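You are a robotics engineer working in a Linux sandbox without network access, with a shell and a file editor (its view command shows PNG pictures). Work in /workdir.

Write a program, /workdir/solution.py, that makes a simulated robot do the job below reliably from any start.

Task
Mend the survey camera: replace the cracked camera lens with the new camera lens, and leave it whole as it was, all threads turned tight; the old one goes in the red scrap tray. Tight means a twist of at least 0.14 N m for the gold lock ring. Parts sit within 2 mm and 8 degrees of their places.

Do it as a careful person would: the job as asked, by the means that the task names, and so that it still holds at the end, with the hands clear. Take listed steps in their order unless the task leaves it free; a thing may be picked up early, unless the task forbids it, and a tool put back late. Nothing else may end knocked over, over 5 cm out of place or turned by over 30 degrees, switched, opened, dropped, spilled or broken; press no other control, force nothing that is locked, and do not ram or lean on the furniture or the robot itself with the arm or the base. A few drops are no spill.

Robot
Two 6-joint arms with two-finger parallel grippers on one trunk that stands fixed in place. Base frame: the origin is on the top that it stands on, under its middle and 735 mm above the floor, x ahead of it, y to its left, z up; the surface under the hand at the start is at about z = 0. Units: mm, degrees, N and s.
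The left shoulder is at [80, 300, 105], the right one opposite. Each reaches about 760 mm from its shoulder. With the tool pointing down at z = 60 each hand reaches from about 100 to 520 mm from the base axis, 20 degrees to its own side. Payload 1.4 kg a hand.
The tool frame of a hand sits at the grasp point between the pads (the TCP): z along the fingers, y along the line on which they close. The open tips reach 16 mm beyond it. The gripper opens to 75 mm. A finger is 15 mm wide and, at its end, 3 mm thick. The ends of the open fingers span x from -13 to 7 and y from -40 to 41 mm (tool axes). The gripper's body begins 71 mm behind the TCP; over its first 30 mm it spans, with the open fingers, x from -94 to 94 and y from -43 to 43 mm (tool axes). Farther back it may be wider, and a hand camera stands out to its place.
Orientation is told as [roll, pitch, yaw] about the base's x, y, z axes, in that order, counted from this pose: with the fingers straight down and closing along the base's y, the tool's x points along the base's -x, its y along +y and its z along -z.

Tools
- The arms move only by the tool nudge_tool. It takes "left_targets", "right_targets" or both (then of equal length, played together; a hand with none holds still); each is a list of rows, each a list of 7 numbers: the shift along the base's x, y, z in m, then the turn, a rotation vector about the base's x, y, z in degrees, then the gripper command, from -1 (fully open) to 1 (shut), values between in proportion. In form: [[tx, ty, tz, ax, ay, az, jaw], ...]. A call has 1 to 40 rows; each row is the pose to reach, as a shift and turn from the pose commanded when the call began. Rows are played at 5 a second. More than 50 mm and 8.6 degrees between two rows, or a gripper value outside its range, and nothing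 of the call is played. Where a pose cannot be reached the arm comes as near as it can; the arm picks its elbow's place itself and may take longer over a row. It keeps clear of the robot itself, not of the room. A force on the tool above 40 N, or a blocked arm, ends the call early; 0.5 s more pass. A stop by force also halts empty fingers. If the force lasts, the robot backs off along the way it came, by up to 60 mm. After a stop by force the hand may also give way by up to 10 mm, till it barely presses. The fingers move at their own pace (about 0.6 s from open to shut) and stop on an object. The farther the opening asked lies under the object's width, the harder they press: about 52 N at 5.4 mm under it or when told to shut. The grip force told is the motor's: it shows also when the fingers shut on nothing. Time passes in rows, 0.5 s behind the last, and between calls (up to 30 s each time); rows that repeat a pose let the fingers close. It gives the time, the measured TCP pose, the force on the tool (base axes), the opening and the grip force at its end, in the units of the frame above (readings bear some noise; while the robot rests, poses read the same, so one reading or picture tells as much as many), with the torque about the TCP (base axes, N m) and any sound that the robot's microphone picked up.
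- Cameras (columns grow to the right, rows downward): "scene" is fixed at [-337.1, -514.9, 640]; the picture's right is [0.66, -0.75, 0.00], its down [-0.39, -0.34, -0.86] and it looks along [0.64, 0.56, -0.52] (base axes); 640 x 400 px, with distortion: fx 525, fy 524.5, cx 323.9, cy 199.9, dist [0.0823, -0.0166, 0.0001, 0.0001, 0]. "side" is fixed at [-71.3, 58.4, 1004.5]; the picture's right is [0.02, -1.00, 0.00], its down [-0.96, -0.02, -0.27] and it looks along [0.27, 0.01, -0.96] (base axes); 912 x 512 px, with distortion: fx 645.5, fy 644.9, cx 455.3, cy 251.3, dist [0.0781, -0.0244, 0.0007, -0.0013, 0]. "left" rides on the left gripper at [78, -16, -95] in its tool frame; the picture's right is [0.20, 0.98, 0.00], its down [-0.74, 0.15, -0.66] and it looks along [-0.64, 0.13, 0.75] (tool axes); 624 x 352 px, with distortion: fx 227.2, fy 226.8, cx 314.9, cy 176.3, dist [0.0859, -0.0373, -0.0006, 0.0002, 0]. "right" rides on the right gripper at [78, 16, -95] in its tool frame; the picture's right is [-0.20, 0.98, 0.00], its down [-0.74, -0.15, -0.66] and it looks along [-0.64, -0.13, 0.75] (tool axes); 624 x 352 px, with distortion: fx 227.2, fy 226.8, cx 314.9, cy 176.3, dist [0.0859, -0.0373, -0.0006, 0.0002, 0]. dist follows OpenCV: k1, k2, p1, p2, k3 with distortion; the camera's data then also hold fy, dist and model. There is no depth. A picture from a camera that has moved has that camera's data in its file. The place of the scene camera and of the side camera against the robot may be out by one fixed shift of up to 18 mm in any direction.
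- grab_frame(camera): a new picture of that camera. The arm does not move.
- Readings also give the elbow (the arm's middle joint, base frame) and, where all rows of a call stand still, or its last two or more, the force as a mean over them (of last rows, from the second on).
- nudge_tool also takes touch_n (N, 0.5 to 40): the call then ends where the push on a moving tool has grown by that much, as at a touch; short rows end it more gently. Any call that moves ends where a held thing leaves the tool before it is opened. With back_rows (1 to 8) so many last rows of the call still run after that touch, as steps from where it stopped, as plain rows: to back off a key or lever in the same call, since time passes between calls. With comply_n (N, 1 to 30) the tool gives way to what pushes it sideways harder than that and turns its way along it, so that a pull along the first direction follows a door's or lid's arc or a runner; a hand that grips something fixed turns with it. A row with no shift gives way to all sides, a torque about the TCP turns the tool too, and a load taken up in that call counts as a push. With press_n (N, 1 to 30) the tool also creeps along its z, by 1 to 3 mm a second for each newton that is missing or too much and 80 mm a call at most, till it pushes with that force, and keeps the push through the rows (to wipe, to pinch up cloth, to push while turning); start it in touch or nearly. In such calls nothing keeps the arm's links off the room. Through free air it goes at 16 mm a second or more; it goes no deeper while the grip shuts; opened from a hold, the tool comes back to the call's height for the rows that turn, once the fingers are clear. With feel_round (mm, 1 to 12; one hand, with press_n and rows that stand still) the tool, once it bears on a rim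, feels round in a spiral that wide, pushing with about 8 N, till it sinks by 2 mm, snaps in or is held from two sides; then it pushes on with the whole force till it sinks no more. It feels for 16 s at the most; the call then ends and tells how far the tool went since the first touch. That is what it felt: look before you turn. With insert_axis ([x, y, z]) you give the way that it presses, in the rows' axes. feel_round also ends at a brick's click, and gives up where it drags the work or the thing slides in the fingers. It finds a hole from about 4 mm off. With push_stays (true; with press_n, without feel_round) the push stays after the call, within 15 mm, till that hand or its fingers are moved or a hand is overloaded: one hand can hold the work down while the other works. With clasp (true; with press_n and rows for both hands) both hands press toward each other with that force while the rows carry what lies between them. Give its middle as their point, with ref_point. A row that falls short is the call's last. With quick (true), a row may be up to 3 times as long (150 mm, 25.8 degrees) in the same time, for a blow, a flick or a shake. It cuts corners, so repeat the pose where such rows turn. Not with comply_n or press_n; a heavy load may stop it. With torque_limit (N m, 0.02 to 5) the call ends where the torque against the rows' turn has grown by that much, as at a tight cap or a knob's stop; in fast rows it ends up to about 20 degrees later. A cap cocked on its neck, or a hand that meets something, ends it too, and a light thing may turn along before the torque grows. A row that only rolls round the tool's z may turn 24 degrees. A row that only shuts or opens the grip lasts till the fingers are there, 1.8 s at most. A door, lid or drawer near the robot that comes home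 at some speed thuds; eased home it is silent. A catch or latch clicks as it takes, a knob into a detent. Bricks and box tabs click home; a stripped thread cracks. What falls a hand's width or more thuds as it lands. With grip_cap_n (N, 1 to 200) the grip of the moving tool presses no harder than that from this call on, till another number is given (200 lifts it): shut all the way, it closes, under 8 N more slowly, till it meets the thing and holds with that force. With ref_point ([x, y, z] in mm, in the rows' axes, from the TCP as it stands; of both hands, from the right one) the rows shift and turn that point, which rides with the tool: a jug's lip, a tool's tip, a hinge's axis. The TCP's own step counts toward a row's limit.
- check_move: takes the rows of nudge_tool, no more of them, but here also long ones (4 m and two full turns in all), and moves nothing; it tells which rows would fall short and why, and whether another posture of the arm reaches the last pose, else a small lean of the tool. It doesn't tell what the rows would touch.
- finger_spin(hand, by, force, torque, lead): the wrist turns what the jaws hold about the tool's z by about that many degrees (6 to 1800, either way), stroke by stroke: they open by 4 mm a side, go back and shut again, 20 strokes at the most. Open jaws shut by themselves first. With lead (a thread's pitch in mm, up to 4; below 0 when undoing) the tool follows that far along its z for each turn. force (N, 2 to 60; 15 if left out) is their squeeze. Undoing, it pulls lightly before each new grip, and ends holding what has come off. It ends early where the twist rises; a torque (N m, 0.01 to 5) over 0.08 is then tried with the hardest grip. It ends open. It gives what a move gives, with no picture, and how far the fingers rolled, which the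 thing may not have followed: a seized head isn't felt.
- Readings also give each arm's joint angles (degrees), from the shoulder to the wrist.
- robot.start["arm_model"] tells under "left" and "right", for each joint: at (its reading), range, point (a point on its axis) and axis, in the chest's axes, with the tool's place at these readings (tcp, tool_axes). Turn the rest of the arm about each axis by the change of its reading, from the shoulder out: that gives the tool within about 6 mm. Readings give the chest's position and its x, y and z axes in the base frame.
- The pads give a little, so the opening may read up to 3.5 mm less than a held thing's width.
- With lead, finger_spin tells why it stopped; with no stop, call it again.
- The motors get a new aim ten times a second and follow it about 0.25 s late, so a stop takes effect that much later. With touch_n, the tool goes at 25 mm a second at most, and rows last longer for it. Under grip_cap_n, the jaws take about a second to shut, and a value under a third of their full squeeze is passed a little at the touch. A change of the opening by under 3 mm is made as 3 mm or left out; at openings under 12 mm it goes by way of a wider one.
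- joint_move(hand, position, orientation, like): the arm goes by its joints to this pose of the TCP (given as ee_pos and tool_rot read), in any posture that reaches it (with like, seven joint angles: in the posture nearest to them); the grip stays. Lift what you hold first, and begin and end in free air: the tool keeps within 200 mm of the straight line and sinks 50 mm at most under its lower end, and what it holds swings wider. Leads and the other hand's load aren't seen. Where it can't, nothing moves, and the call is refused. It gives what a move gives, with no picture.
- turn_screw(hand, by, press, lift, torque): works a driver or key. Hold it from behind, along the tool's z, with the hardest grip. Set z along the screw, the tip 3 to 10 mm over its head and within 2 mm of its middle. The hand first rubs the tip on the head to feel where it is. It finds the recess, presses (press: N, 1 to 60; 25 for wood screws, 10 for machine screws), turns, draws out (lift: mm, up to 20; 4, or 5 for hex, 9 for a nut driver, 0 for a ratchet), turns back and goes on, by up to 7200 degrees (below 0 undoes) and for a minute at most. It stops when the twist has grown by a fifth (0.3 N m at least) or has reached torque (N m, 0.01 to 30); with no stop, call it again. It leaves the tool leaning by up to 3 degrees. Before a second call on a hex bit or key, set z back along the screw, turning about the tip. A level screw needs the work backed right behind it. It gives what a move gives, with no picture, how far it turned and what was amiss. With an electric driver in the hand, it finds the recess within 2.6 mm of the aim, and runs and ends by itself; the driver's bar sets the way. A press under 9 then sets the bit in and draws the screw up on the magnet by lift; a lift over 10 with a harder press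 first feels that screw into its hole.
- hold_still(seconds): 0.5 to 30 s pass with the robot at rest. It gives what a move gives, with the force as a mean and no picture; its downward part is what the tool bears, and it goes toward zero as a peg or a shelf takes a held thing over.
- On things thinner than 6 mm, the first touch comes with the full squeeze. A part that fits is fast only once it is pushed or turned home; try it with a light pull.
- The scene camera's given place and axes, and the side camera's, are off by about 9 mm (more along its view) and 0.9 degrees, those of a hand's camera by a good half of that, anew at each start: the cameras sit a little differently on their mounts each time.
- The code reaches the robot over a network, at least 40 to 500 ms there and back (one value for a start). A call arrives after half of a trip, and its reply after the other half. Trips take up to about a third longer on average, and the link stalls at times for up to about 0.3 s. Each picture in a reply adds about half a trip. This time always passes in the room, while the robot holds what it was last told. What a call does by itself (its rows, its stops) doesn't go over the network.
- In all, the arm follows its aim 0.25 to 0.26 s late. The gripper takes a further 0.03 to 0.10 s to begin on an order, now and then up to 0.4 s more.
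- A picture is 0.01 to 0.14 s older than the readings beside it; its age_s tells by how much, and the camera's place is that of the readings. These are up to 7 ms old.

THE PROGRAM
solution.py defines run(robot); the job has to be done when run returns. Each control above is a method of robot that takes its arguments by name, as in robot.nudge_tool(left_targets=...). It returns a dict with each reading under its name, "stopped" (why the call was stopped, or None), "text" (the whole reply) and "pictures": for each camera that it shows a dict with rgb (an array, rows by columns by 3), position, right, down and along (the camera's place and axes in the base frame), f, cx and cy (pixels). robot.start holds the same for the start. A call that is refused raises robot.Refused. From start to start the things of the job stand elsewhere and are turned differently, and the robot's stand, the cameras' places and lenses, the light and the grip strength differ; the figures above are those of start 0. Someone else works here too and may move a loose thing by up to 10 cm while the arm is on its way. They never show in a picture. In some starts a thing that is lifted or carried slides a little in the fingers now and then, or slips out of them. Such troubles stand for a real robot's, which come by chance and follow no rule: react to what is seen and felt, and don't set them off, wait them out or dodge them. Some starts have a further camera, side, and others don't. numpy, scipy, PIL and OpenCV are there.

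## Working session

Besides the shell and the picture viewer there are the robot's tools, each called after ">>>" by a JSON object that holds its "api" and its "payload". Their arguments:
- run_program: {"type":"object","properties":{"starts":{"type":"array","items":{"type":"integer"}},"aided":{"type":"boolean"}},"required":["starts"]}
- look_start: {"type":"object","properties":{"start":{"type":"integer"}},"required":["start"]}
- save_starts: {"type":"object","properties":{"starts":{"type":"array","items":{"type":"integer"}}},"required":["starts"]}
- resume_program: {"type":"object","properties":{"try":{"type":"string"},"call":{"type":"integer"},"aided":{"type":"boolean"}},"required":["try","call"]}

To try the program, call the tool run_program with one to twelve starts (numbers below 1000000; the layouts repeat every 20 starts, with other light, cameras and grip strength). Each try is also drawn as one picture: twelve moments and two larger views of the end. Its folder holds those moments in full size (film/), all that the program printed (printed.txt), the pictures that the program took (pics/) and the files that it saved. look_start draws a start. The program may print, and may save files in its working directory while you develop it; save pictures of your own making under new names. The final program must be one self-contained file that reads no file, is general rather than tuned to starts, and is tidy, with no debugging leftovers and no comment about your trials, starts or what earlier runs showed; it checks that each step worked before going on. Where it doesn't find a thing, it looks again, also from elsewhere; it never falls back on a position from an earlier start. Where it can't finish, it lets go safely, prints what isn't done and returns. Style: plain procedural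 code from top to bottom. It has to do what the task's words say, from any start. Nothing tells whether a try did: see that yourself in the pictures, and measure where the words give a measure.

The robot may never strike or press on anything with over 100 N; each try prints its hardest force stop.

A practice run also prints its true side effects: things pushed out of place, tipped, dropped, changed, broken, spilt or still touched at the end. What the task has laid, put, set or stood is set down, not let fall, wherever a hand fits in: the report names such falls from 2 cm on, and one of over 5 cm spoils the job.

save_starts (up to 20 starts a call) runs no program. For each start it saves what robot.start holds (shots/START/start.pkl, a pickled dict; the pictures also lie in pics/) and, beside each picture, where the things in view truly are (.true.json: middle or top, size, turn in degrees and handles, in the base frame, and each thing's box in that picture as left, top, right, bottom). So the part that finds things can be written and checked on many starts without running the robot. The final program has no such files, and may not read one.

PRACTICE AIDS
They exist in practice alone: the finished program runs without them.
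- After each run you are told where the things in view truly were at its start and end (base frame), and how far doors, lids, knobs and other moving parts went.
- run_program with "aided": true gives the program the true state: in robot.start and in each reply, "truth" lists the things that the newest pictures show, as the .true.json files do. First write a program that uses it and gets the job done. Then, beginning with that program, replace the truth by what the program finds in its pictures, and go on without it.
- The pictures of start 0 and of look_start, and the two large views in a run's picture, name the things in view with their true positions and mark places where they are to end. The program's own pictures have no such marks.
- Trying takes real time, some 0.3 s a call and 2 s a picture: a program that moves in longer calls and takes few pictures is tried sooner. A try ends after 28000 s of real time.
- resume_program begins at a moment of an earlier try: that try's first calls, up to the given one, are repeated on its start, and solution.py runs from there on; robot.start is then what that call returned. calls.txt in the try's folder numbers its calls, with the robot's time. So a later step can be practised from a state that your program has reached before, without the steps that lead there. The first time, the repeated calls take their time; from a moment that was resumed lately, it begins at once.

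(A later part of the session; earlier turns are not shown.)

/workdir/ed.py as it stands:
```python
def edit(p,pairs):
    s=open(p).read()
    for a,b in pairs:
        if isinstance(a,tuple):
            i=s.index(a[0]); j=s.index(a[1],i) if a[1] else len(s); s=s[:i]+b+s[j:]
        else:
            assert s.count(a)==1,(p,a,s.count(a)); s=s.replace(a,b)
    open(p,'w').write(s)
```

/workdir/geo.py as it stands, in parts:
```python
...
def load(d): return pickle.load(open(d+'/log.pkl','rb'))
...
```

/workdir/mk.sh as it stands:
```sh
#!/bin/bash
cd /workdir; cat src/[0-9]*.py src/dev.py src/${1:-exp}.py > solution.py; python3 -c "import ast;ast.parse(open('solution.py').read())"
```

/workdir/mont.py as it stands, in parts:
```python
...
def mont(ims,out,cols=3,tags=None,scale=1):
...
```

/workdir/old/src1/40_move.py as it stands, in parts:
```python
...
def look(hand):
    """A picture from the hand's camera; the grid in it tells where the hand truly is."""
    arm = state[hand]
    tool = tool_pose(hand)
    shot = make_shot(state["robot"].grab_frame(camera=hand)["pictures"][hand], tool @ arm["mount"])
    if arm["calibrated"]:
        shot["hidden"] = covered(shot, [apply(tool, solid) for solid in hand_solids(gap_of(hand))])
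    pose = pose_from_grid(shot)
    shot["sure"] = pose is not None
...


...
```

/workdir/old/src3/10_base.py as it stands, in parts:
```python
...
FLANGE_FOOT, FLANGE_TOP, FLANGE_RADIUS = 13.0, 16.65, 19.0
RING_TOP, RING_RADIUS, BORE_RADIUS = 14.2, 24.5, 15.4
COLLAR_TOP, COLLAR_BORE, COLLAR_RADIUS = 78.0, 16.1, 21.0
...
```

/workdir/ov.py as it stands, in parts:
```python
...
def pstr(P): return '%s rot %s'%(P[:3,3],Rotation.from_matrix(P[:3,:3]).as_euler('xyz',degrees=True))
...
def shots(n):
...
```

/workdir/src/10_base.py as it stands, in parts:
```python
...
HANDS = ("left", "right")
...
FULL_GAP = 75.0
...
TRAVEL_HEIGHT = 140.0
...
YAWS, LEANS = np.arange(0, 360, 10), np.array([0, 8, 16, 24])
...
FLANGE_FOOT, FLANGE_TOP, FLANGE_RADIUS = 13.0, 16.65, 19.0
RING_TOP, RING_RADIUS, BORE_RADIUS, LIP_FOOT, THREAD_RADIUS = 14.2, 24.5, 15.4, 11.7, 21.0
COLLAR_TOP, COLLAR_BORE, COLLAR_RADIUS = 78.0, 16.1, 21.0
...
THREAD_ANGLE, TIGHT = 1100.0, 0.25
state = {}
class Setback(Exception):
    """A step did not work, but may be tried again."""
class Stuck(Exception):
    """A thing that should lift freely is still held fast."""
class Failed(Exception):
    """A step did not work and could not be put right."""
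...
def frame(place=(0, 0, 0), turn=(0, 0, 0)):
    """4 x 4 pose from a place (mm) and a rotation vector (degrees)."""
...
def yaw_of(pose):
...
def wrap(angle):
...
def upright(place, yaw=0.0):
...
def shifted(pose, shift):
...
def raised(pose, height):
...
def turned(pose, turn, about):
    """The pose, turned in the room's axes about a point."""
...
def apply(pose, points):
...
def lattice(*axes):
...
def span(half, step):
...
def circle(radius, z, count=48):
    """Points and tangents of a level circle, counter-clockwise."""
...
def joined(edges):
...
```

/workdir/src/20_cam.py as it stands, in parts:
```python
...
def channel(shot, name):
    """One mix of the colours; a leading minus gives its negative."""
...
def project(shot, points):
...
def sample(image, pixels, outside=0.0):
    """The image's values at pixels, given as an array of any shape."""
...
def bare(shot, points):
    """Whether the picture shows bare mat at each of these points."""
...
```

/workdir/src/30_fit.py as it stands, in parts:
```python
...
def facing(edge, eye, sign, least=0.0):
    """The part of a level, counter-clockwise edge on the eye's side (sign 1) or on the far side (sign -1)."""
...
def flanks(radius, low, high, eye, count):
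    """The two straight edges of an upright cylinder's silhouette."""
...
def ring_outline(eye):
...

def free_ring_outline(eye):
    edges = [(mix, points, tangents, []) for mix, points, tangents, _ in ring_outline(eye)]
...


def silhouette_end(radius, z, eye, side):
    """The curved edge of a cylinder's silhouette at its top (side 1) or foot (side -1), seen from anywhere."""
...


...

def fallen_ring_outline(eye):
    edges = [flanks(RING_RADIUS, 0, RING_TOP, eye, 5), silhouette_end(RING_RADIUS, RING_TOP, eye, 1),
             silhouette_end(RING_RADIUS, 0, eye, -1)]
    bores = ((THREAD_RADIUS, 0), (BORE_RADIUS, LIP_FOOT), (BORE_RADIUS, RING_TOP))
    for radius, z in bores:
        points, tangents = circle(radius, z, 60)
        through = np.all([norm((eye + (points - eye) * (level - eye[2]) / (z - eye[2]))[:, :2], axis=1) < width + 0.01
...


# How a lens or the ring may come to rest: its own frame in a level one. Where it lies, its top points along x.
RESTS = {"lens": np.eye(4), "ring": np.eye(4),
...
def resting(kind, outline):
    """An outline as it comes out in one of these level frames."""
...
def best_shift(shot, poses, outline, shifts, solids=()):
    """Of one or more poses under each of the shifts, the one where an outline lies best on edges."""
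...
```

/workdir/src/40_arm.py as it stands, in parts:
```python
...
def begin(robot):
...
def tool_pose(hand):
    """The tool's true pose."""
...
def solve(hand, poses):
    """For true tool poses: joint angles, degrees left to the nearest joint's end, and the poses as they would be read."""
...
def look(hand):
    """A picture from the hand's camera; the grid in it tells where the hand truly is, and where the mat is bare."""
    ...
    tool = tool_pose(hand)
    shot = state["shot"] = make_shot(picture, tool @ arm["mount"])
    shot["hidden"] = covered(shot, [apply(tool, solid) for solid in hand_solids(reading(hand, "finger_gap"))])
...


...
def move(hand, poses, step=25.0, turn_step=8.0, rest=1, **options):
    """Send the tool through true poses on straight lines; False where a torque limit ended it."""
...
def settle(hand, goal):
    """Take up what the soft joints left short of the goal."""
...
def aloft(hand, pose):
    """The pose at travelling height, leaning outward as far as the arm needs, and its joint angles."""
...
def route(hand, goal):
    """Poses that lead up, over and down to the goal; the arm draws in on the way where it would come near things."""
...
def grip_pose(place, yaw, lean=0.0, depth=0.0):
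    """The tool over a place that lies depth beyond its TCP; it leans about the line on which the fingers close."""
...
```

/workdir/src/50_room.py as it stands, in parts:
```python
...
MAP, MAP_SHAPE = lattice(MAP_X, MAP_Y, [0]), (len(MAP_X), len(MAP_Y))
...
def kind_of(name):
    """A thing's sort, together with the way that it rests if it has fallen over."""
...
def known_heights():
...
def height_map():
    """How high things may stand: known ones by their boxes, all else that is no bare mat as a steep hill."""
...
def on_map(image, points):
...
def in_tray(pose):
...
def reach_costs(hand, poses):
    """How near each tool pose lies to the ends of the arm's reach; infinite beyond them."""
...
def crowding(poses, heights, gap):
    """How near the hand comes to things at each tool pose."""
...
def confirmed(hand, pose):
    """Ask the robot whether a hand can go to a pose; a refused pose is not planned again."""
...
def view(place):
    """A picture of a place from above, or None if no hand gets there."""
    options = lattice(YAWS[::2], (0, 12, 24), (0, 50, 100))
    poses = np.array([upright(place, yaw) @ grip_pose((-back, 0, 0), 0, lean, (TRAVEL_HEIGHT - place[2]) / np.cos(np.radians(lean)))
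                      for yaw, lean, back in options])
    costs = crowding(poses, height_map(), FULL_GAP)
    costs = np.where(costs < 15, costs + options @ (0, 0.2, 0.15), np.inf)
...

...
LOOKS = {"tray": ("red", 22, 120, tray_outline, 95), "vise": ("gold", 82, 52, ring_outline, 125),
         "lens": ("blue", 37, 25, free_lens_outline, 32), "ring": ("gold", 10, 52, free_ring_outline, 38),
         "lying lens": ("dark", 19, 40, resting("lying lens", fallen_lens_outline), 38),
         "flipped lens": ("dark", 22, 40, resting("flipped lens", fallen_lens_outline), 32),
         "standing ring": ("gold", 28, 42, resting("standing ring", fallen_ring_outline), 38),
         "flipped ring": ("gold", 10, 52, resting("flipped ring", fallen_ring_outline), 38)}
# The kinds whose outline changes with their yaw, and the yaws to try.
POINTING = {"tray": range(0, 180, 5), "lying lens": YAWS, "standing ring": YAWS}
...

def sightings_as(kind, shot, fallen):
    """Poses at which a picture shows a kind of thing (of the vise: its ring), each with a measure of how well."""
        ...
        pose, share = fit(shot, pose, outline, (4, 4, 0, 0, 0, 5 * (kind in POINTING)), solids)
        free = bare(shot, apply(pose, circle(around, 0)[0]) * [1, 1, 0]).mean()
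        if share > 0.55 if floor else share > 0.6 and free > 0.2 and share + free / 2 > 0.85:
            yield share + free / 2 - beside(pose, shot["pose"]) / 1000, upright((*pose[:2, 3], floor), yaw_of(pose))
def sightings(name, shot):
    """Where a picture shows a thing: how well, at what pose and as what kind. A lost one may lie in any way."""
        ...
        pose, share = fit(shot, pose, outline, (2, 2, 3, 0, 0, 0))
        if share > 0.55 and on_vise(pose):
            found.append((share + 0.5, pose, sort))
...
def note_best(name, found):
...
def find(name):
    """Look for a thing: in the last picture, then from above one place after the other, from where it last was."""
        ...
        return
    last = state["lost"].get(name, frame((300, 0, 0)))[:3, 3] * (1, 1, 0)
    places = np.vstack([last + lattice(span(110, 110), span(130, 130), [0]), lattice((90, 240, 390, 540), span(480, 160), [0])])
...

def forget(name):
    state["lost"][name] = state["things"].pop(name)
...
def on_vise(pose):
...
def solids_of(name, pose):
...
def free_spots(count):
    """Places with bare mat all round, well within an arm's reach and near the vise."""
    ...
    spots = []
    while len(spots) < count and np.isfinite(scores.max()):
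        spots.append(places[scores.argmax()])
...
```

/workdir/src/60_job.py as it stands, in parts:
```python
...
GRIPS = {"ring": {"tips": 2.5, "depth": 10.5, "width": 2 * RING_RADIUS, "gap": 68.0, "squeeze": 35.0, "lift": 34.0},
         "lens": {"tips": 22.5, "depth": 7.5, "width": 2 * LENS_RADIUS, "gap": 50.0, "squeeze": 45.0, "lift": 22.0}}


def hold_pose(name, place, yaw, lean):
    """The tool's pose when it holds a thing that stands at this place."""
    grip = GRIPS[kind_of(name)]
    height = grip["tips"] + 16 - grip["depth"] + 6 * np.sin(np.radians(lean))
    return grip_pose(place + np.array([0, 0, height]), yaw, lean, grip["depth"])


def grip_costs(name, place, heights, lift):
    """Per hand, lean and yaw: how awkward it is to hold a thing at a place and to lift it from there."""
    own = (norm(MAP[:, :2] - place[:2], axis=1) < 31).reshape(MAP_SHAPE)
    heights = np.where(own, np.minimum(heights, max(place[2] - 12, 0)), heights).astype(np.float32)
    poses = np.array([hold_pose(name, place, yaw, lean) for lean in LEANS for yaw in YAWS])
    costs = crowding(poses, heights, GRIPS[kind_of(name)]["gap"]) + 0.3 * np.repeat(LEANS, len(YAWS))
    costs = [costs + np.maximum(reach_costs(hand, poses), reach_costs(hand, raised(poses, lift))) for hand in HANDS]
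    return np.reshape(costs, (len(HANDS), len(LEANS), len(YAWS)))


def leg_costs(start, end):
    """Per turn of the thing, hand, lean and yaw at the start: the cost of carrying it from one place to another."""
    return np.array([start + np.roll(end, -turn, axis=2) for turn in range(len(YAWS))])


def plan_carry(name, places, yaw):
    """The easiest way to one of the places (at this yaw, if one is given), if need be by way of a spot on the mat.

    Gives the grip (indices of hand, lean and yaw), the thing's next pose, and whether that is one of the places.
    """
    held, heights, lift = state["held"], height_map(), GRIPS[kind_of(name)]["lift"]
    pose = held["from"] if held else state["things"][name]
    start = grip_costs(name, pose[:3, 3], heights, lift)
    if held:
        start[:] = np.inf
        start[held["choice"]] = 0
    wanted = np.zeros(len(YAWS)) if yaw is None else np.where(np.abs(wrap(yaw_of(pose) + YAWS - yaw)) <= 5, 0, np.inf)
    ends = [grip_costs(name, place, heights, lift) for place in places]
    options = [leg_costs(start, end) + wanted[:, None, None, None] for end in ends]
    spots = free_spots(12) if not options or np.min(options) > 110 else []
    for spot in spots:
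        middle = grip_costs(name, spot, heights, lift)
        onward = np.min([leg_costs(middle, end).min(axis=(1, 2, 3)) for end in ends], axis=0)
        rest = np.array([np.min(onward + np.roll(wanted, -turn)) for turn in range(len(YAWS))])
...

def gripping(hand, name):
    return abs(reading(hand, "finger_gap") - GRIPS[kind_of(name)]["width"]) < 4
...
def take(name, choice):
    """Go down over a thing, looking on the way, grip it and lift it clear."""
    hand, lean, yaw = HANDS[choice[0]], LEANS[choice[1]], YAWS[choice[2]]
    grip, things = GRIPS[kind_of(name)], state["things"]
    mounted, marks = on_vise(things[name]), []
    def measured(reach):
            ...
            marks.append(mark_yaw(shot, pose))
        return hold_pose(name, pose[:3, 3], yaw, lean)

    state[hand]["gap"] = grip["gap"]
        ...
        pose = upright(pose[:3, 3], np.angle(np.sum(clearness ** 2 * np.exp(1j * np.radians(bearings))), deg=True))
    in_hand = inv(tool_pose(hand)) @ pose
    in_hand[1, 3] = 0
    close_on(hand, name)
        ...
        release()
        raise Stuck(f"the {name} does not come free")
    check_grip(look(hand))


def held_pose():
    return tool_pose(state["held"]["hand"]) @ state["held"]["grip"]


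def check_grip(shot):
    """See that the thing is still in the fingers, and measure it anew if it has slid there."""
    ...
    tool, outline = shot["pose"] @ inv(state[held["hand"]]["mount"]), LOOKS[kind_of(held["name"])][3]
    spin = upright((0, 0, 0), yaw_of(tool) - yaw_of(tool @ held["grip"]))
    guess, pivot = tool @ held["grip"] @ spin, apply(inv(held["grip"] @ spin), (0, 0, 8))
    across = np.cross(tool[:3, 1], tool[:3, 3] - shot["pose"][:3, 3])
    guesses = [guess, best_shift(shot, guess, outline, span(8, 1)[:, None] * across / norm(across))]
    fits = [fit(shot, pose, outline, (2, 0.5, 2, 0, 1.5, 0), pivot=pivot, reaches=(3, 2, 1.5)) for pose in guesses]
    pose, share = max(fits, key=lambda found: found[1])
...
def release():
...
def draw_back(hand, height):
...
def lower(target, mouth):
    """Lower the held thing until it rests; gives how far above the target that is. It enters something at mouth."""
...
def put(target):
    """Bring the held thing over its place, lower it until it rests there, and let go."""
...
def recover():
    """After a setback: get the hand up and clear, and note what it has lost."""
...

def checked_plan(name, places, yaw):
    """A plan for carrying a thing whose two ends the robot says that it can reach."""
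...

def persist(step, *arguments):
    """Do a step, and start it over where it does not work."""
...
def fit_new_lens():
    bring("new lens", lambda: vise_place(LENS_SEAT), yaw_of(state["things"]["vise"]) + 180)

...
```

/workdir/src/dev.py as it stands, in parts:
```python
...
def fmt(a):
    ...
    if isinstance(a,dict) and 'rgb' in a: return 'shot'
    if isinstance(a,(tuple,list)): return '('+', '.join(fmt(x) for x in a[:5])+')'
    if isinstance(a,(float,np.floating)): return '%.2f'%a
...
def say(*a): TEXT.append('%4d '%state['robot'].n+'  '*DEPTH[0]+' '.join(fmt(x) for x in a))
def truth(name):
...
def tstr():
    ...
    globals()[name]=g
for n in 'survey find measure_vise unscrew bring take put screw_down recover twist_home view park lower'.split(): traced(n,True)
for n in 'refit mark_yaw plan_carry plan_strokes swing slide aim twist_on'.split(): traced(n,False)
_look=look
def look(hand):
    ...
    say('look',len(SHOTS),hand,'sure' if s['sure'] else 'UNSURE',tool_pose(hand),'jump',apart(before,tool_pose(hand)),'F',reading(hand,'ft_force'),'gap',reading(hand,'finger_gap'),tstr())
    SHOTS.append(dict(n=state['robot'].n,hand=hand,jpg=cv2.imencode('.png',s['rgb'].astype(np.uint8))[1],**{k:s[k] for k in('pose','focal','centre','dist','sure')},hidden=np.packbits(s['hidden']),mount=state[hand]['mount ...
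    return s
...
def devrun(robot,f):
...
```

```bash
cd /workdir; python3 - <<'E'
from ed import edit
edit('src/10_base.py',[("RING_TOP, RING_RADIUS, BORE_RADIUS, LIP_FOOT, THREAD_RADIUS = 14.2, 24.5, 15.4, 11.7, 21.0","RING_TOP, RING_RADIUS, BORE_RADIUS = 14.2, 24.5, 15.4")])
edit('src/30_fit.py',[
(('def free_ring_outline(eye):','def silhouette_end('),'''def flipped_ring_outline(eye):
    return [(mix, points, tangents, []) for mix, points, tangents, _ in ring_outline(eye)]


def free_ring_outline(eye):
    return flipped_ring_outline(eye) + [("-gold", *facing(circle(BORE_RADIUS, RING_TOP, 60), eye, 1), [])]


'''),
(('def fallen_ring_outline(eye):','# How a lens or'),'''def fallen_ring_outline(eye):
    ends = [silhouette_end(RING_RADIUS, RING_TOP, eye, 1), silhouette_end(RING_RADIUS, 0, eye, -1)]
    return [("gold", *joined(ends + [flanks(RING_RADIUS, 0, RING_TOP, eye, 8)]), [])]


''')])
edit('src/40_arm.py',[('shot = state["shot"] = make_shot','shot = make_shot')])
edit('src/50_room.py',[
('''    options = lattice(YAWS[::2], (0, 12, 24), (0, 50, 100))
    poses = np.array([upright(place, yaw) @ grip_pose((-back, 0, 0), 0, lean, (TRAVEL_HEIGHT - place[2]) / np.cos(np.radians(lean)))
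                      for yaw, lean, back in options])
''','''    options, z = lattice(YAWS[::2], (0, 12, 24), (0, 50, 100)), min(on_map(known_heights(), place), COLLAR_TOP)
    poses = np.array([upright((*place[:2], 0), yaw) @ grip_pose((-back, 0, z), 0, lean, (TRAVEL_HEIGHT - z) / np.cos(np.radians(lean)))
                      for yaw, lean, back in options])
'''),
('resting("flipped ring", fallen_ring_outline)','flipped_ring_outline'),
('def sightings_as(','''def in_sight(shot, pose, z, width):
    """Whether all of a thing lies in the picture, clear of the hand."""
    return sample(shot["hidden"], project(shot, apply(pose, circle(width / 2, z)[0])), 1).mean() < 0.1


def flat_kind(shot, pose):
    """Which way up a ring lies, from the height at which its narrow bore lets one see through."""
    low, high = (np.mean([sample(channel(shot, "gold"), project(shot, apply(pose, circle(radius, z)[0]))) for radius in (10, 12, 14)])
                 for z in (1, RING_TOP - 1))
    return "flipped ring" if high > low else "ring"


def sightings_as('''),
('''        free = bare(shot, apply(pose, circle(around, 0)[0]) * [1, 1, 0]).mean()
''','''        if fallen and (not in_sight(shot, pose, z, width) or kind in ("ring", "flipped ring") and kind != flat_kind(shot, pose)):
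            continue
        free = bare(shot, apply(pose, circle(around, 0)[0]) * [1, 1, 0]).mean()
'''),
('if share > 0.55 and on_vise(pose):','if share > 0.55 and on_vise(pose) and in_sight(shot, pose, *LOOKS[sort][1:3]):'),
(('    last = state["lost"].get(name','def forget(name):'),'''    last = state["lost"].get(name, frame((300, 0, 0)))[:2, 3]
    places = np.vstack([last + lattice(span(110, 110), span(130, 130)), lattice((90, 240, 390, 540), span(480, 160))])
    for place in places[np.argsort(norm(places - last, axis=1))]:
        shot = view(place)
        if shot and note_best(name, sightings(name, shot)):
            if norm(state["things"][name][:2, 3] - place) > 40 and (shot := view(state["things"][name][:2, 3])):
                note_best(name, sightings(name, shot))
            return
    raise Failed(f"the {name} was not found")


'''),
])
edit('src/60_job.py',[
(('def hold_pose(','def gripping('),'''def hold_pose(name, place, yaw, lean):
    """The tool's pose when it holds a thing that stands at this place."""
    grip = GRIPS[kind_of(name)]
    height = grip["tips"] + 16 - grip["depth"] + 6 * abs(np.sin(np.radians(lean)))
    return grip_pose(place + np.array([0, 0, height]), yaw, lean, grip["depth"])


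def pose_costs(name, place, poses, heights, lift):
    """Per hand and tool pose: how awkward it is to hold a thing at a place and to lift it from there."""
    own = (norm(MAP[:, :2] - place[:2], axis=1) < 31).reshape(MAP_SHAPE)
    heights = np.where(own, np.minimum(heights, max(place[2] - 12, 0)), heights).astype(np.float32)
    costs = crowding(poses, heights, GRIPS[kind_of(name)]["gap"])
    return np.array([costs + np.maximum(reach_costs(hand, poses), reach_costs(hand, raised(poses, lift))) for hand in HANDS])


def grip_costs(name, place, heights, lift):
    """The same per hand, lean and yaw."""
    poses = np.array([hold_pose(name, place, yaw, lean) for lean in LEANS for yaw in YAWS])
    return pose_costs(name, place, poses, heights, lift).reshape(len(HANDS), len(LEANS), -1) + 0.3 * LEANS[:, None]


def leg_costs(start, end):
    """Per turn of the thing, hand, lean and yaw at the start: the cost of carrying it from one place to another."""
    return np.array([start + np.roll(end, -turn, axis=2) for turn in range(len(YAWS))])


def askew(name, pose, yaws):
    """How far a thing that has to be gripped square is turned against these yaws of the hand."""
    return wrap(2 * (yaw_of(pose) - yaws)) / 2 * (kind_of(name) in POINTING)


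def plan_carry(name, places, yaws):
    """The easiest way to one of the places at one of the yaws, if need be by way of a spot on the mat.

    Gives the grip (hand, lean and yaw), the thing's next pose, and whether that is at one of the places.
    """
    held, heights, lift = state["held"], height_map(), GRIPS[kind_of(name)]["lift"]
    pose = held["from"] if held else state["things"][name]
    square = np.where(np.abs(askew(name, pose, YAWS)) <= 5, 0, np.inf)
    start = grip_costs(name, pose[:3, 3], heights, lift) + square
    if held:
        hand, lean, yaw = held["choice"]
        start[:] = np.inf
        start[HANDS.index(hand), LEANS == lean, YAWS == yaw] = 0
    misses = np.array([min(wrap(yaw_of(pose) + turn - np.array(yaws)), key=abs) for turn in YAWS])
    wanted = np.where(np.abs(misses) <= 5, 0, np.inf)
    ends = [grip_costs(name, place, heights, lift) for place in places]
    options = [leg_costs(start, end) + wanted[:, None, None, None] for end in ends]
    spots = free_spots(12) if np.min(options) > 110 else []
    for spot in spots:
        middle = grip_costs(name, spot, heights, lift)
        onward = np.min([leg_costs(middle, end).min(axis=(1, 2)) for end in ends], axis=0)
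        rest = np.array([np.min(onward + np.roll(wanted, -turn)[:, None] + np.roll(square, turn)) for turn in range(len(YAWS))])
        options.append(leg_costs(start, middle) + 30 + rest[:, None, None, None])
    if not np.isfinite(np.min(options)):
        raise Failed(f"no hand can bring the {name} to its place")
    goal, turn, hand, lean, yaw = np.unravel_index(np.argmin(options), np.shape(options))
    last = goal < len(places)
    target = upright([*places, *spots][goal], yaw_of(pose) + YAWS[turn] - last * misses[turn])
    return (HANDS[hand], LEANS[lean], YAWS[yaw]), target, last


'''),
('''"lift": 22.0}}
''','''"lift": 22.0}}
GRIPS["flipped ring"], GRIPS["standing ring"] = GRIPS["ring"], {**GRIPS["ring"], "tips": 16.0}
GRIPS["lying lens"] = {**GRIPS["lens"], "tips": 8.0, "width": 2 * FLANGE_RADIUS, "gap": 58.0}
GRIPS["flipped lens"] = {**GRIPS["lying lens"], "tips": 12.0}
'''),
('''    hand, lean, yaw = HANDS[choice[0]], LEANS[choice[1]], YAWS[choice[2]]
    grip, things''','''    hand, lean, yaw = choice
    grip, things'''),
('''        return hold_pose(name, pose[:3, 3], yaw, lean)
''','''        return hold_pose(name, pose[:3, 3], yaw + askew(name, pose, yaw), lean)
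'''),
('''    in_hand = inv(tool_pose(hand)) @ pose
''','''    elif lean == TIP_LEAN:
        pose = upright(pose[:3, 3], yaw_of(tool_pose(hand)))
    in_hand = inv(tool_pose(hand)) @ pose
'''),
('''        raise Stuck(f"the {name} does not come free")
    check_grip(look(hand))


def held_pose():
    return tool_pose(state["held"]["hand"]) @ state["held"]["grip"]
''','''        raise (Stuck if mounted and name == "ring" else Setback)(f"the {name} does not come free")
    check_grip(look(hand))
'''),
('spin = upright((0, 0, 0), yaw_of(tool) - yaw_of(tool @ held["grip"]))','spin = upright((0, 0, 0), wrap(2 * (yaw_of(tool) - yaw_of(tool @ held["grip"]))) / 2)'),
('''    across = np.cross(tool[:3, 1], tool[:3, 3] - shot["pose"][:3, 3])
    guesses = [guess, best_shift(shot, guess, outline, span(8, 1)[:, None] * across / norm(across))]
''','''    guesses = [guess, best_shift(shot, guess, outline, lattice(span(7, 1), [0], np.arange(-6, 19)) @ tool[:3, :3].T)]
'''),
(('def checked_plan(','def persist('),'''def checked_plan(name, places, yaws=YAWS):
    """A plan for carrying a thing whose two ends the robot says that it can reach."""
    held = state["held"]
    pose = held["from"] if held else state["things"][name]
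    for _ in range(30):
        (hand, lean, yaw), target, last = plan = plan_carry(name, places, yaws)
        ends = [hold_pose(name, end[:3, 3], yaw + yaw_of(end) - yaw_of(pose), lean) for end in (target, pose)]
        if all(confirmed(hand, end) for end in ends[:1 if held else 2]):
            return plan
    raise Failed(f"no hand can bring the {name} to its place")


# ---------------------------------------------------------------- standing up what has fallen over
# The hand grips the thing leaning far one way and sets it down leaning far the other way.

TIP_LEAN = -42
# Per kind of fallen thing: what it becomes when it is tipped once, and by what angle.
TIPS = {"flipped lens": ("lying lens", 82), "lying lens": ("lens", 86),
        "flipped ring": ("standing ring", 86), "standing ring": ("ring", 76)}


def tipped(name, pose, share=1.0):
    """A fallen thing's pose when it is tipped by a share of its angle and just touches the floor."""
    over = pose @ frame(turn=(0, -share * TIPS[kind_of(name)][1], 0))
    before, after = np.vstack(solids_of(name, pose)), np.vstack(solids_of(name, over))
    return shifted(over, (*(before.mean(axis=0) - after.mean(axis=0))[:2], pose[2, 3] - after[:, 2].min()))


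def tipping_poses(name, place):
    """Per yaw, the tool's poses at the start and at the end of tipping."""
    grip = hold_pose(name, np.zeros(3), 0, TIP_LEAN)
    places = np.array([upright(place, yaw) for yaw in YAWS])
    return places @ grip, places @ tipped(name, np.eye(4)) @ grip


def tipping_costs(name, place, heights):
    return sum(pose_costs(name, place, poses, heights, 35) for poses in tipping_poses(name, place))


def tipping_grip(name):
    """The grip with which a fallen thing can be tipped where it lies, or None."""
    if kind_of(name) not in TIPS:
        return None
    pose = state["things"][name]
    ahead = (np.abs(wrap(YAWS - yaw_of(pose))) <= 5) | (kind_of(name) not in POINTING)
    for _ in range(4):
        costs = np.where(ahead, tipping_costs(name, pose[:3, 3], height_map()), np.inf)
        hand, yaw = np.unravel_index(costs.argmin(), costs.shape)
        if costs.min() < 40 and all(confirmed(HANDS[hand], poses[yaw]) for poses in tipping_poses(name, pose[:3, 3])):
            return HANDS[hand], TIP_LEAN, YAWS[yaw]
    return None


def tipping_spot(name):
    """The free spot that leaves most room for tipping, and the yaws at which a thing may lie there."""
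    heights, spots = height_map(), free_spots(16)
    easy = np.array([tipping_costs(name, spot, heights).min(axis=0) < 25 for spot in spots])
    easy &= np.roll(easy, 1, axis=1) & np.roll(easy, -1, axis=1)
    if not easy.any():
        raise Failed(f"there is no room to stand the {name} up")
    best = easy.sum(axis=1).argmax()
    return [spots[best]], YAWS[easy[best]]


def put_tipped():
    """Swing the held thing over, set it down and let it settle."""
    held = state["held"]
    name, hand, start = held["name"], held["hand"], held["from"]
    for share in (0.25, 0.5, 0.75, 1.0):
        move(hand, [raised(tipped(name, start, share), 25) @ inv(held["grip"])], turn_step=5)
        if share < 1:
            check_grip(look(hand))
    target = tipped(name, start)
    settle(hand, raised(target, 12) @ inv(held["grip"]))
    if lower(target, 0) > 6:
        held["tries"] += 1
        raise Setback(f"the {name} does not go down to the mat")
    release()
    state["things"][name], state["kinds"][name] = start, TIPS[kind_of(name)][0]
    draw_back(hand, 45)
    if kind_of(name) not in TIPS:
        forget(name)


# ---------------------------------------------------------------- bringing things to their places

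def next_leg(name, places, yaws):
    """The plan for a thing's next move: to where it can be stood up, to where it can be gripped anew, or to its place."""
    if kind_of(name) in TIPS:
        return *checked_plan(name, *tipping_spot(name))[:2], False
    if state["held"] and state["held"]["tries"] >= 3:
        return *checked_plan(name, free_spots(6))[:2], False
    return checked_plan(name, places(), yaws)


def bring(name, places, yaws=YAWS):
    """Carry a thing to one of the places that places() gives, and start over where a step does not work."""
    for _ in range(36):
        try:
            if not state["held"]:
                find(name)
                if name == "old lens" and in_tray(state["things"][name]):
                    return
                take(name, tipping_grip(name) or next_leg(name, places, yaws)[0])
            elif state["held"]["choice"][1] == TIP_LEAN:
                put_tipped()
            else:
                _, target, last = next_leg(name, places, yaws)
                put(target)
                if last:
                    return
        except Setback:
            recover()
    raise Failed(f"the {name} could not be brought to its place")


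'''),
('yaw_of(state["things"]["vise"]) + 180)','[yaw_of(state["things"]["vise"]) + 180])'),
])
edit('src/50_room.py',[('''    while len(spots) < count and np.isfinite(scores.max()):''','''    if not np.isfinite(scores.max()):
        raise Failed("there is no free spot on the mat")
    while len(spots) < count and np.isfinite(scores.max()):''')])
edit('src/dev.py',[("take put screw_down","take put put_tipped screw_down"),("plan_strokes swing","plan_strokes tipping_grip tipping_spot note_best swing"),
("    if isinstance(a,(tuple,list)):","    if isinstance(a,np.ndarray) and a.size>9: return 'array%d'%a.size\n    if isinstance(a,(tuple,list)):"),
("held=dict(h) if h else None))","kinds=dict(state['kinds']),held=dict(h) if h else None))")])
E
./mk.sh; python3 t17.py | cut -c1-130 | grep -v "\[\]"
cat > t20.py <<'E'
from ov import *
import time
state.update(pickle.load(open('runs/019_start22/state.pkl','rb'))); state['held']=None
for name,kind in(('new lens','lying lens'),('new lens','flipped lens'),('ring','flipped ring'),('ring','standing ring')):
    state['kinds']={name:kind}; t=time.time(); h=height_map()
    print(kind,[(tuple(s[:2].astype(int).tolist()),int(c.min()) if np.isfinite(c.min()) else -1,int((c<25).sum())) for s in free_spots(16) for c in [tipping_costs(name,s,h).min(axis=0)]],'%.1f'%(time.time()-t))
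E
python3 t20.py
```

```text
019_start20 30 (0, 202) [('lens', 0.94, 0, -79)] 0.4s
019_start20 31 (0, 155) [('lens', 1.15, 0, -78)] 0.4s
019_start20 35 (103, 241) [('lying lens', 1.17, 4, -125)] 1.3s
019_start20 36 (103, 224) [('lying lens', 1.17, 4, -125)] 1.0s
019_start20 43 (103, 282) [('lying lens', 1.1, 3, -122)] 2.3s
019_start21 29 (103, 239) [('lying lens', 0.63, 2, -15)] 0.3s
019_start21 35 (103, 240) [('lying lens', 0.79, 3, -16)] 0.3s
019_start21 39 (103, 260) [('lying lens', 0.62, 2, -15)] 0.3s
018_start15 23 (180, 231) [('flipped ring', 1.31, 1, 0)] 0.3s
018_start15 24 (180, 166) [('flipped ring', 1.24, 0, 0)] 0.3s
018_start15 25 (180, 140) [('flipped ring', 1.12, 0, 0)] 0.2s
lying lens [((220, -80), 103, 0), ((220, 80), 15, 3), ((300, 180), 15, 2), ((140, -20), 1196, 0), ((320, 280), 15, 6), ((320, 380), 15, 5), ((120, 80), 404, 0), ((320, -400), 91, 0), ((400, 200), 35, 0), ((260, -480), 70, 0), ((260, 480), 21, 1), ((220, -180), 103, 0), ((200, 180), 18, 5), ((120, -120), 122, 0), ((420, 300), 16, 4), ((220, 280), 32, 0)] 0.9
flipped lens [((220, -80), 76, 0), ((220, 80), 11, 3), ((300, 180), 14, 4), ((140, -20), 1184, 0), ((320, 280), 13, 5), ((320, 380), 13, 5), ((120, 80), 1181, 0), ((320, -400), 77, 0), ((400, 200), 22, 2), ((260, -480), 58, 0), ((260, 480), 32, 0), ((220, -180), 75, 0), ((200, 180), 17, 6), ((120, -120), 96, 0), ((420, 300), 13, 3), ((220, 280), 32, 0)] 0.9
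flipped ring [((220, -80), 95, 0), ((220, 80), 27, 0), ((300, 180), 29, 0), ((140, -20), 1205, 0), ((320, 280), 26, 0), ((320, 380), 26, 0), ((120, 80), 119, 0), ((320, -400), 96, 0), ((400, 200), 46, 0), ((260, -480), 92, 0), ((260, 480), 32, 0), ((220, -180), 97, 0), ((200, 180), 30, 0), ((120, -120), 111, 0), ((420, 300), 30, 0), ((220, 280), 45, 0)] 0.9
standing ring [((220, -80), 49, 0), ((220, 80), 21, 2), ((300, 180), 22, 2), ((140, -20), 1153, 0), ((320, 280), 21, 2), ((320, 380), 20, 2), ((120, 80), 856, 0), ((320, -400), 46, 0), ((400, 200), 26, 0), ((260, -480), 49, 0), ((260, 480), 33, 0), ((220, -180), 48, 0), ((200, 180), 26, 0), ((120, -120), 98, 0), ((420, 300), 22, 1), ((220, 280), 41, 0)] 0.9
```

```bash
cd /workdir; cat > t20.py <<'E'
from ov import *
state.update(pickle.load(open('runs/019_start22/state.pkl','rb'))); state['held']=None
name='new lens'; state['kinds']={name:'lying lens'}; h=height_map()*0
print(state['left']['ranges'].T)
for spot in ((250,300,0),(320,300,0),(400,300,0)):
    spot=np.array(spot,float); A,B=tipping_poses(name,spot); print(spot,'crowd',crowding(A,h,58).max(),crowding(B,h,58).max())
    for P in (A,B,raised(A,35),raised(B,35)):
        q,room,_=solve('left',P); print(' '.join('%3d'%max(r,-9) for r in np.roll(room,18)))
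q,room,_=solve('left',A); print(q[[0,6,9,12,18]]); q,room,_=solve('left',B); print(q[[0,6,9,12,18]])
for name,kind in(('ring','flipped ring'),('ring','standing ring')):
    state['kinds']={name:kind}; A,B=tipping_poses(name,spot); print(kind,crowding(A,h,68).max(),crowding(B,h,68).max())
E
python3 t20.py
```

```text
[[-148.  -88.   32.  -88.    2. -118.]
 [ 173.  118.  175.   88.  178.  118.]]
[250. 300.   0.] crowd 0.45388895921185224 6.483050759038843
 -9  -9   0   5  11  17  24  30  32  27  23  19  16  13  10   8   6   6   5   5   6   8  10  12  15  19  22  27  31  31  25  18  12   6   0  -9
 -9  -9  -9  -9  -9  -9  -9  -9  -9  -3   6  18  27  22  18  14  11   9   9   9  11  13  17  21  26  15   3  -7  -9  -9  -9  -9  -9  -9  -9  -9
 -9  -9   1  12  17  22  28  26  23  19  15  12   8   6   3   1   0   0   0   0   0   1   3   5   8  11  14  18  22  26  29  23  18  12   0  -9
 -9  -9  -9  -9  -9  -9  -9  -9  -9  -3   6  18  28  29  25  21  19  17  17  17  18  21  24  28  28  15   3  -7  -9  -9  -9  -9  -9  -9  -9  -9
[320. 300.   0.] crowd 0.45388895921185224 6.483050759038843
 -9  -9  -9  -6   9  24  32  40  35  27  21  15   9   5   1  -1  -3  -5  -5  -5  -4  -1   1   4   9  14  20  27  34  41  33  19   5  -9  -9  -9
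 -9  -9  -9  -9  -9  -9  -9  -9  -6   4  16  29  36  31  25  21  18  16  16  16  18  21  25  30  36  25  11   0  -9  -9  -9  -9  -9  -9  -9  -9
 -9  -9  -9  -6   9  24  36  34  26  20  14   8   3   0  -4  -7  -9  -9  -9  -9  -9  -7  -4  -1   2   7  13  19  26  33  33  19   5  -9  -9  -9
 -9  -9  -9  -9  -9  -9  -9  -9  -6   4  16  29  40  36  32  28  25  23  22  23  25  27  31  36  39  25  11   0  -9  -9  -9  -9  -9  -9  -9  -9
[400. 300.   0.] crowd 0.45388895921185224 6.483050759038843
 -9  -9  -9  -9  -2  11  26  39  34  23  14   6  -1  -8  -9  -9  -9  -9  -9  -9  -9  -9  -9  -9  -2   5  14  23  33  33  20   6  -8  -9  -9  -9
 -9  -9  -9  -9  -9  -9  -9  -9  -1  10  23  37  43  45  40  35  32  30  30  30  32  35  39  45  45  31  17   5  -6  -9  -9  -9  -9  -9  -9  -9
 -9  -9  -9  -9  -2  11  26  37  26  17   8   0  -7  -9  -9  -9  -9  -9  -9  -9  -9  -9  -9  -9  -8   0   7  16  26  33  20   6  -8  -9  -9  -9
 -9  -9  -9  -9  -9  -9  -9  -9  -1  10  23  35  43  46  45  41  37  36  35  36  37  40  45  50  45  31  17   5  -6  -9  -9  -9  -9  -9  -9  -9
[[  -1.58   83.12   11.92  125.69   87.46    2.64]
 [ -19.09   53.57   68.88   90.2    60.71   36.96]
 [ -25.63   36.22   98.27   64.69   49.94   61.85]
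 [ -28.07   16.51  127.73   31.58   45.69   97.64]
 [  -1.94  -12.06  163.27  -14.52   87.07 -176.9 ]]
[[  -1.8    -8.08  144.88   -2.11   87.25    3.11]
 [  13.      8.5   123.26   32.43  129.17   72.3 ]
 [  13.12   24.66  101.65   65.69  129.34  112.8 ]
 [   9.76   38.58   81.97   90.27  118.73  143.31]
 [  -1.76   51.58   61.55  109.61   87.57 -177.46]]
flipped ring 19.265585529915295 0.0
standing ring 0.0 16.23711747969298
```

```bash
cd /workdir; python3 - <<'E'
from ed import edit
edit('src/60_job.py',[
('''    return sum(pose_costs(name, place, poses, heights, 35) for poses in tipping_poses(name, place))''',
'''    """Per hand and yaw: how awkward tipping is at a place, apart from the nearness of the mat itself."""
    return sum(pose_costs(name, place, poses, heights, 30) - crowding(poses, 0 * heights, FULL_GAP) for poses in tipping_poses(name, place))'''),
('if costs.min() < 40 and','if costs.min() < 30 and'),
('.min(axis=0) < 25 for spot','.min(axis=0) < 20 for spot')])
E
cat > src/drop.py <<'E'
RNG=np.random.default_rng(0); ARMED=[None]
_put=put
def put(target):
    held=state['held']
    if ARMED[0] is None or kind_of(held['name']) in TIPS: return _put(target)
    mode=ARMED[0]; ARMED[0]=None; hand=held['hand']
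    poses=route(hand,aloft(hand,target@inv(held['grip']))[0])
    k=int(RNG.integers(1,len(poses)+1)) if mode!='mount' else 1
    if mode=='mount': poses=[raised(tool_pose(hand),RNG.uniform(0,10))]
    move(hand,poses[:k])
    t=tool_pose(hand); tilt={'mount':3,'side':35}.get(mode,RNG.uniform(0,25)); a=RNG.uniform(0,6.28)
    for a in a+np.arange(8)*.8:
        p=turned(t,(tilt*np.cos(a),tilt*np.sin(a),0),t[:3,3])
        if solve(hand,[p])[1][0]>3: move(hand,[p]); break
    at=held_pose(); state[hand]['gap']=FULL_GAP
    move(hand,[shifted(tool_pose(hand),(*RNG.uniform(-15,15,2)*(mode!='mount'),0))],step=5,rest=8)
    look(hand); o=truth({'ring':'gold','old lens':'crack','new lens':'new'}[held['name']])
    say('DROP',at,tstr()); state['dropped']=at
    raise Setback('dropped')
_find=find
def find(name):
    new=name not in state['things']
    try: _find(name)
    finally:
        if new and name in('ring','old lens','new lens'):
            o=truth({'ring':'gold','old lens':'crack','new lens':'new'}[name]); p=state['things'].get(name)
            print(' ',name,'true',o and ([int(v) for v in o['centre']],o['tilt']),'seen',None if p is None else (kind_of(name),o and int(norm(p[:2,3]-o['centre'][:2])),int(p[2,3])))
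def drops(robot):
    global RNG
    begin(robot); RNG=np.random.default_rng(int(robot.start['left_ee_pos'][2]*1000+robot.start['pictures']['left']['f']*1000))
    persist(survey); persist(measure_vise)
    for what,mode in PLAN:
        print(what,mode)
        if what=='ring' and state['thread']==0: persist(unscrew,THREAD_ANGLE+110)
        ARMED[0]=mode
        far=lambda: [s for s in free_spots(8) if norm(s[:2]-state['things'].get(what,state['held'] and state['held']['from'])[:2,3])>100][:3]
        bring(what,far if what!='old lens' else tray_places)
def run(robot): devrun(robot,drops)
PLAN=[('new lens','side'),('new lens','any'),('ring','any'),('ring','side'),('ring','any'),('new lens','any')]
E
./mk.sh drop
```

```text
(no output)
```

>>> {"api": "run_program", "payload": {"starts": [20,15,21], "aided": true}}

```text
start 20: the program ran to its end; ended at 802 s after 436 calls; force stops 0; side effects: none; picture: runs/020_start20/film.png
truly, at the start (base frame, mm): new camera lens middle [150.0, 25.0, 20.0], turned 8.0 degrees; gold lock ring middle [230.0, 100.0, 79.0], turned -90.0 degrees; cracked camera lens middle [230.0, 100.0, 83.0], turned -90.0 degrees; optic scrap top [200.0, -135.0, 4.0], turned -94.0 degrees; black cell carrier middle [470.0, -420.0, 49.0], turned -100.0 degrees; leaflet middle [512.0, 142.0, 133.0], turned -90.0 degrees; red motor arm middle [570.0, -220.0, 25.0], turned 170.0 degrees; red scrap tray middle [200.0, -135.0, 15.0], turned -94.0 degrees
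truly, at the end (base frame, mm): new camera lens middle [258.0, 478.0, 20.0], turned 153.0 degrees; gold lock ring middle [295.0, 163.0, 17.0], turned 143.0 degrees; cracked camera lens middle [230.0, 100.0, 83.0], turned -90.0 degrees; optic scrap top [200.0, -135.0, 4.0], turned -94.0 degrees; black cell carrier middle [470.0, -420.0, 49.0], turned -100.0 degrees; red motor arm middle [570.0, -220.0, 25.0], turned 170.0 degrees; leaflet middle [512.0, 142.0, 133.0], turned -90.0 degrees; red scrap tray middle [200.0, -135.0, 15.0], turned -94.0 degrees
new lens side
  new lens true ([72, -37, 20], 0) seen ('lens', 0, 0)
  new lens true ([98, -90, 20], 0) seen ('lens', 1, 0)
new lens any
  new lens true ([344, 323, 20], 0) seen ('lens', 1, 0)
ring any
  ring true ([295, 163, 17], 26) seen None
FAILED the ring was not found
cpu 33 thread 1305 setbacks ["the new lens is not where it was') sh", "the ring was not found')"]

start 15: the program ran to its end; ended at 106 s after 62 calls; force stops 0; side effects: none; picture: runs/020_start15/film.png
truly, at the start (base frame, mm): new camera lens middle [106.0, 19.0, 20.0], turned 42.0 degrees; gold lock ring middle [230.0, 0.0, 79.0], turned -90.0 degrees; cracked camera lens middle [230.0, 0.0, 83.0], turned -90.0 degrees; optic scrap top [200.0, -235.0, 4.0], turned -94.0 degrees; red scrap tray middle [200.0, -235.0, 15.0], turned -94.0 degrees; red motor arm middle [570.0, -320.0, 25.0], turned 170.0 degrees; black cell carrier middle [470.0, -520.0, 49.0], turned -100.0 degrees; leaflet middle [472.0, -34.0, 133.0], turned -96.0 degrees
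truly, at the end (base frame, mm): new camera lens middle [67.0, 92.0, 19.0], turned -149.0 degrees; gold lock ring middle [230.0, 0.0, 79.0], turned -90.0 degrees; cracked camera lens middle [230.0, 0.0, 83.0], turned -90.0 degrees; optic scrap top [200.0, -235.0, 4.0], turned -94.0 degrees; red scrap tray middle [200.0, -235.0, 15.0], turned -94.0 degrees; black cell carrier middle [470.0, -520.0, 49.0], turned -100.0 degrees; red motor arm middle [570.0, -320.0, 25.0], turned 170.0 degrees; leaflet middle [472.0, -34.0, 133.0], turned -96.0 degrees
new lens side
  new lens true ([67, 92, 19], 103) seen ('lying lens', 2, 0)
FAILED there is no room to stand the new lens up
cpu 11 thread 0 setbacks ["the new lens is turned another way')", 'there is no room to stand the new len']

start 21: the program ran to its end; ended at 895 s after 524 calls; force stops 1, the hardest at 46 N; side effects: optic scrap was pushed out of place; picture: runs/020_start21/film.png
truly, at the start (base frame, mm): new camera lens middle [236.0, 198.0, 20.0], turned -1.0 degrees; gold lock ring middle [280.0, 50.0, 79.0], turned -90.0 degrees; cracked camera lens middle [280.0, 50.0, 83.0], turned -90.0 degrees; optic scrap top [250.0, -185.0, 4.0], turned -94.0 degrees; leaflet middle [490.0, 147.0, 133.0], turned -87.0 degrees; red scrap tray middle [250.0, -185.0, 15.0], turned -94.0 degrees; red motor arm middle [620.0, -270.0, 25.0], turned 170.0 degrees; black cell carrier middle [520.0, -470.0, 49.0], turned -100.0 degrees
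truly, at the end (base frame, mm): new camera lens middle [297.0, 419.0, 20.0], turned 70.0 degrees; gold lock ring middle [206.0, 86.0, 15.0], turned 15.0 degrees; cracked camera lens middle [280.0, 50.0, 83.0], turned -90.0 degrees; optic scrap top [151.0, -226.0, 4.0], turned -77.0 degrees; black cell carrier middle [549.0, -499.0, 49.0], turned -79.0 degrees; red motor arm middle [620.0, -270.0, 25.0], turned 170.0 degrees; leaflet middle [228.0, -712.0, 133.0], turned -29.0 degrees; red scrap tray middle [151.0, -226.0, 15.0], turned -77.0 degrees
new lens side
  new lens true ([230, 179, 20], 0) seen ('lens', 0, 0)
new lens any
  new lens true ([105, -8, 20], 0) seen ('lens', 1, 0)
ring any
  ring true ([206, 86, 15], 161) seen None
  ring true ([206, 86, 15], 161) seen None
FAILED the ring was not found
cpu 41 thread 1306 setbacks ['stopped in row 17 (left hand): the fo', "the ring was not found')"]
```

```bash
cd /workdir; cat > t21.py <<'E'
from ov import *
r='runs/020_start21'; S=shots(r); last=None
for i,s in enumerate(S):
    for o in s['truth'] or []:
        if o['name']=='leaflet':
            c=(tuple(o['centre']),o['yaw'])
            if c!=last: print(i,s['n'],s['hand'],s['tool'][:3,3].round(),int(yaw_of(s['tool'])),'prev',S[i-1]['hand'],S[i-1]['tool'][:3,3].round(),int(yaw_of(S[i-1]['tool'])),c); last=c
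print(pstr(S[-1]['things']['leaflet']))
E
python3 t21.py | head -8; grep -n "view \|!!\|park" runs/020_start21/log.txt | awk '$2>200' | cut -c1-90 | head -24
```

```text
0 2 left [275. 328. 141.] 6 prev right [ 476. -458.  143.] -20 ((490.0, 147.0, 133.0), -87.0)
78 388 left [258.  75. 141.] -42 prev left [363. 473. 142.] 20 ((320.0, -339.0, 146.0), -73.0)
89 427 right [357. -78. 141.] 40 prev right [154. 140. 139.] 80 ((401.0, -345.0, 133.0), -83.0)
90 432 left [350. 208. 140.] -19 prev right [357. -78. 141.] 40 ((329.0, -678.0, 133.0), -55.0)
94 450 left [243. 320. 140.] 1 prev right [ 219. -173.  141.] 41 ((327.0, -679.0, 133.0), -54.0)
110 514 right [ 213. -457.  139.] -40 prev left [479. 460. 144.] 20 ((306.0, -688.0, 133.0), -48.0)
112 520 right [  91. -483.  136.] -80 prev right [ 370. -463.  142.] -39 ((228.0, -708.0, 133.0), -29.0)
113 524 right [ 476. -458.  143.] -20 prev right [  91. -483.  136.] -80 ((228.0, -712.0, 133.0), -29.0)
373: 266     view [271.47  69.24]
378: 269     view [240.   0.]
383: 272     view [240. 160.]
388: 275     view [161.47  69.24]
393: 278     view [381.47  69.24]
398: 281     view [271.47 -60.76]
403: 284     view [271.47 199.24]
408: 288     view [390.   0.]
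413: 291     view [390. 160.]
418: 294     view [161.47 -60.76]
423: 298     view [161.47 199.24]
424: 298       park left
430: 304     view [381.47 -60.76]
435: 308     view [381.47 199.24]
436: 308       park right
442: 313     view [90.  0.]
447: 317     view [ 90. 160.]
448: 317       park left
454: 323     view [ 240. -160.]
459: 326     view [240. 320.]
460: 326       park right
466: 330     view [ 390. -160.]
467: 330       park left
473: 335     view [540.   0.]
```

```bash
cd /workdir; awk '$1>=378 && $1<=388' runs/020_start21/log.txt | cut -c1-170; cat > t22.py <<'E'
from ov import *
L=pickle.load(open('runs/020_start21/calls.pkl','rb')); S=shots('runs/020_start21')
state.update(pickle.load(open('runs/020_start21/state.pkl','rb'))); state['things']=S[77]['things']; state['kinds']={}
prev=None
for c in L:
    if 380<=c['n']<=387 and c['name']=='nudge_tool':
        rows=np.array(c['args'].get('left_targets') or c['args'].get('right_targets')); print(c['n'],list(c['args']),(np.array(prev['left_ee_pos'])+rows[::3,:3]*1000).round().tolist(),c['reply']['left_joint angles'])
    if c['name']=='nudge_tool': prev=c['reply']
E
python3 t22.py
```

```text
 379         .move 7 <[362.  469.8 140. ] y20.0 t12.0> miss [ 1.3  2.5  1.6  0.4 -0.5  0.2] F [-3.2 -1.4 -2.4] gap 74.9
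 380       look 77 left sure <[363.2 472.7 142. ] y20.3 t12.5> jump (0.63, 0.14) F [-3.2 -1.4 -2.4] gap 74.9 gold[206, 86, 15] y15 t161 crack[280, 50, 83] y-90 t0 new[297
 380      -> shot
 380     note_best ring () -> False
 380     view [  90. -320.]
 381       !! check_move left hand would fall short: row 8, 9 (row 8: the arm would meet the other arm; short by 29.0 mm and 3.0 degrees; no clear posture reaches the las
 384       !! nudge_tool stops so far: 1, the hardest at 46 N | stopped in row 17 (left hand): the force on the tool passed its limit at 46 N (the readings are from after
 384         .move 21 <[ 112.2 -194.3  140. ] y-100.0 t24.0> miss [131.4  64.3   5.5   7.  -10.9  26.4] F [ 5.1 -3.4  0.9] gap 74.9
 384       EXC view Setback('stopped in row 17 (left hand): the force on the tool passed its limit at 46 N (the readings are from after the stop); the commanded pose is n
 384   recover
 385     !! nudge_tool stops so far: 1, the hardest at 46 N
 385       .move 1 <[ 243.6 -130.   145.5] y-74.1 t20.8> miss [ 1.9  1.   0.2  0.  -0.1  0.3] F [ 4.7 -3.1  3.6] gap 74.9
 385   find ring
 385     view [271.47  69.24]
 387       !! nudge_tool stops so far: 1, the hardest at 46 N
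 387         .move 19 <[261.4  77.7 140. ] y-40.0 t12.0> miss [-3.1 -3.   1.2 -1.2 -0.2 -2. ] F [-0.5  1.  -0.8] gap 74.9
 388       look 78 left sure <[258.2  74.9 141.4] y-42.1 t13.2> jump (0.33, 0.32) F [-0.5  1.  -0.8] gap 74.9 gold[206, 86, 15] y15 t161 crack[280, 50, 83] y-90 t0 new[29
 388      -> shot
 388     note_best ring () -> False
 388     view [240.   0.]
383 ['left_targets'] [[365.0, 470.0, 140.0], [399.0, 425.0, 141.0], [427.0, 373.0, 142.0], [445.0, 316.0, 143.0], [455.0, 255.0, 144.0], [454.0, 191.0, 145.0], [443.0, 127.0, 145.0]] [29.1, 30.5, 0.0, 60.7, 72.3, 85.1, -11.0]
384 ['left_targets'] [[421.0, 66.0, 145.0], [389.0, 6.0, 144.0], [346.0, -49.0, 144.0], [294.0, -99.0, 143.0], [233.0, -139.0, 142.0], [165.0, -170.0, 141.0], [117.0, -185.0, 141.0]] [69.6, 40.8, 0.0, 44.2, 77.4, 98.1, -5.8]
385 ['left_targets'] [[247.0, -123.0, 146.0], [247.0, -123.0, 146.0]] [69.4, 40.7, 0.0, 44.3, 77.3, 98.2, -5.8]
387 ['left_targets'] [[249.0, -122.0, 146.0], [230.0, -83.0, 162.0], [209.0, -37.0, 166.0], [188.0, 14.0, 158.0], [190.0, 58.0, 144.0], [235.0, 86.0, 140.0], [263.0, 83.0, 139.0]] [46.5, 4.3, 0.0, 95.7, 68.4, 89.3, 6.3]
```

```bash
cd /workdir; cat > t20.py <<'E'
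from ov import *
ims=[]
for r in ('020_start15','019_start22'):
    state.update(pickle.load(open('runs/%s/state.pkl'%r,'rb'))); state['held']=None
    name='new lens'; state['kinds']={name:'lying lens'}; h=height_map()
    im=cv2.resize(cv2.applyColorMap(np.clip(np.sqrt(h)*16,0,255).astype(np.uint8)[::-1,::-1],cv2.COLORMAP_JET),None,fx=2,fy=2)
    for s in free_spots(16):
        c=tipping_costs(name,s,h).min(axis=0); cv2.putText(im,'%d'%(c<20).sum(),(int((700-s[1])/2),int((760-s[0])/2)),0,.5,(255,255,255),1)
    ims.append(im)
mont(ims,'v/a.png',2)
E
python3 t20.py
```

```text
(no output)
```

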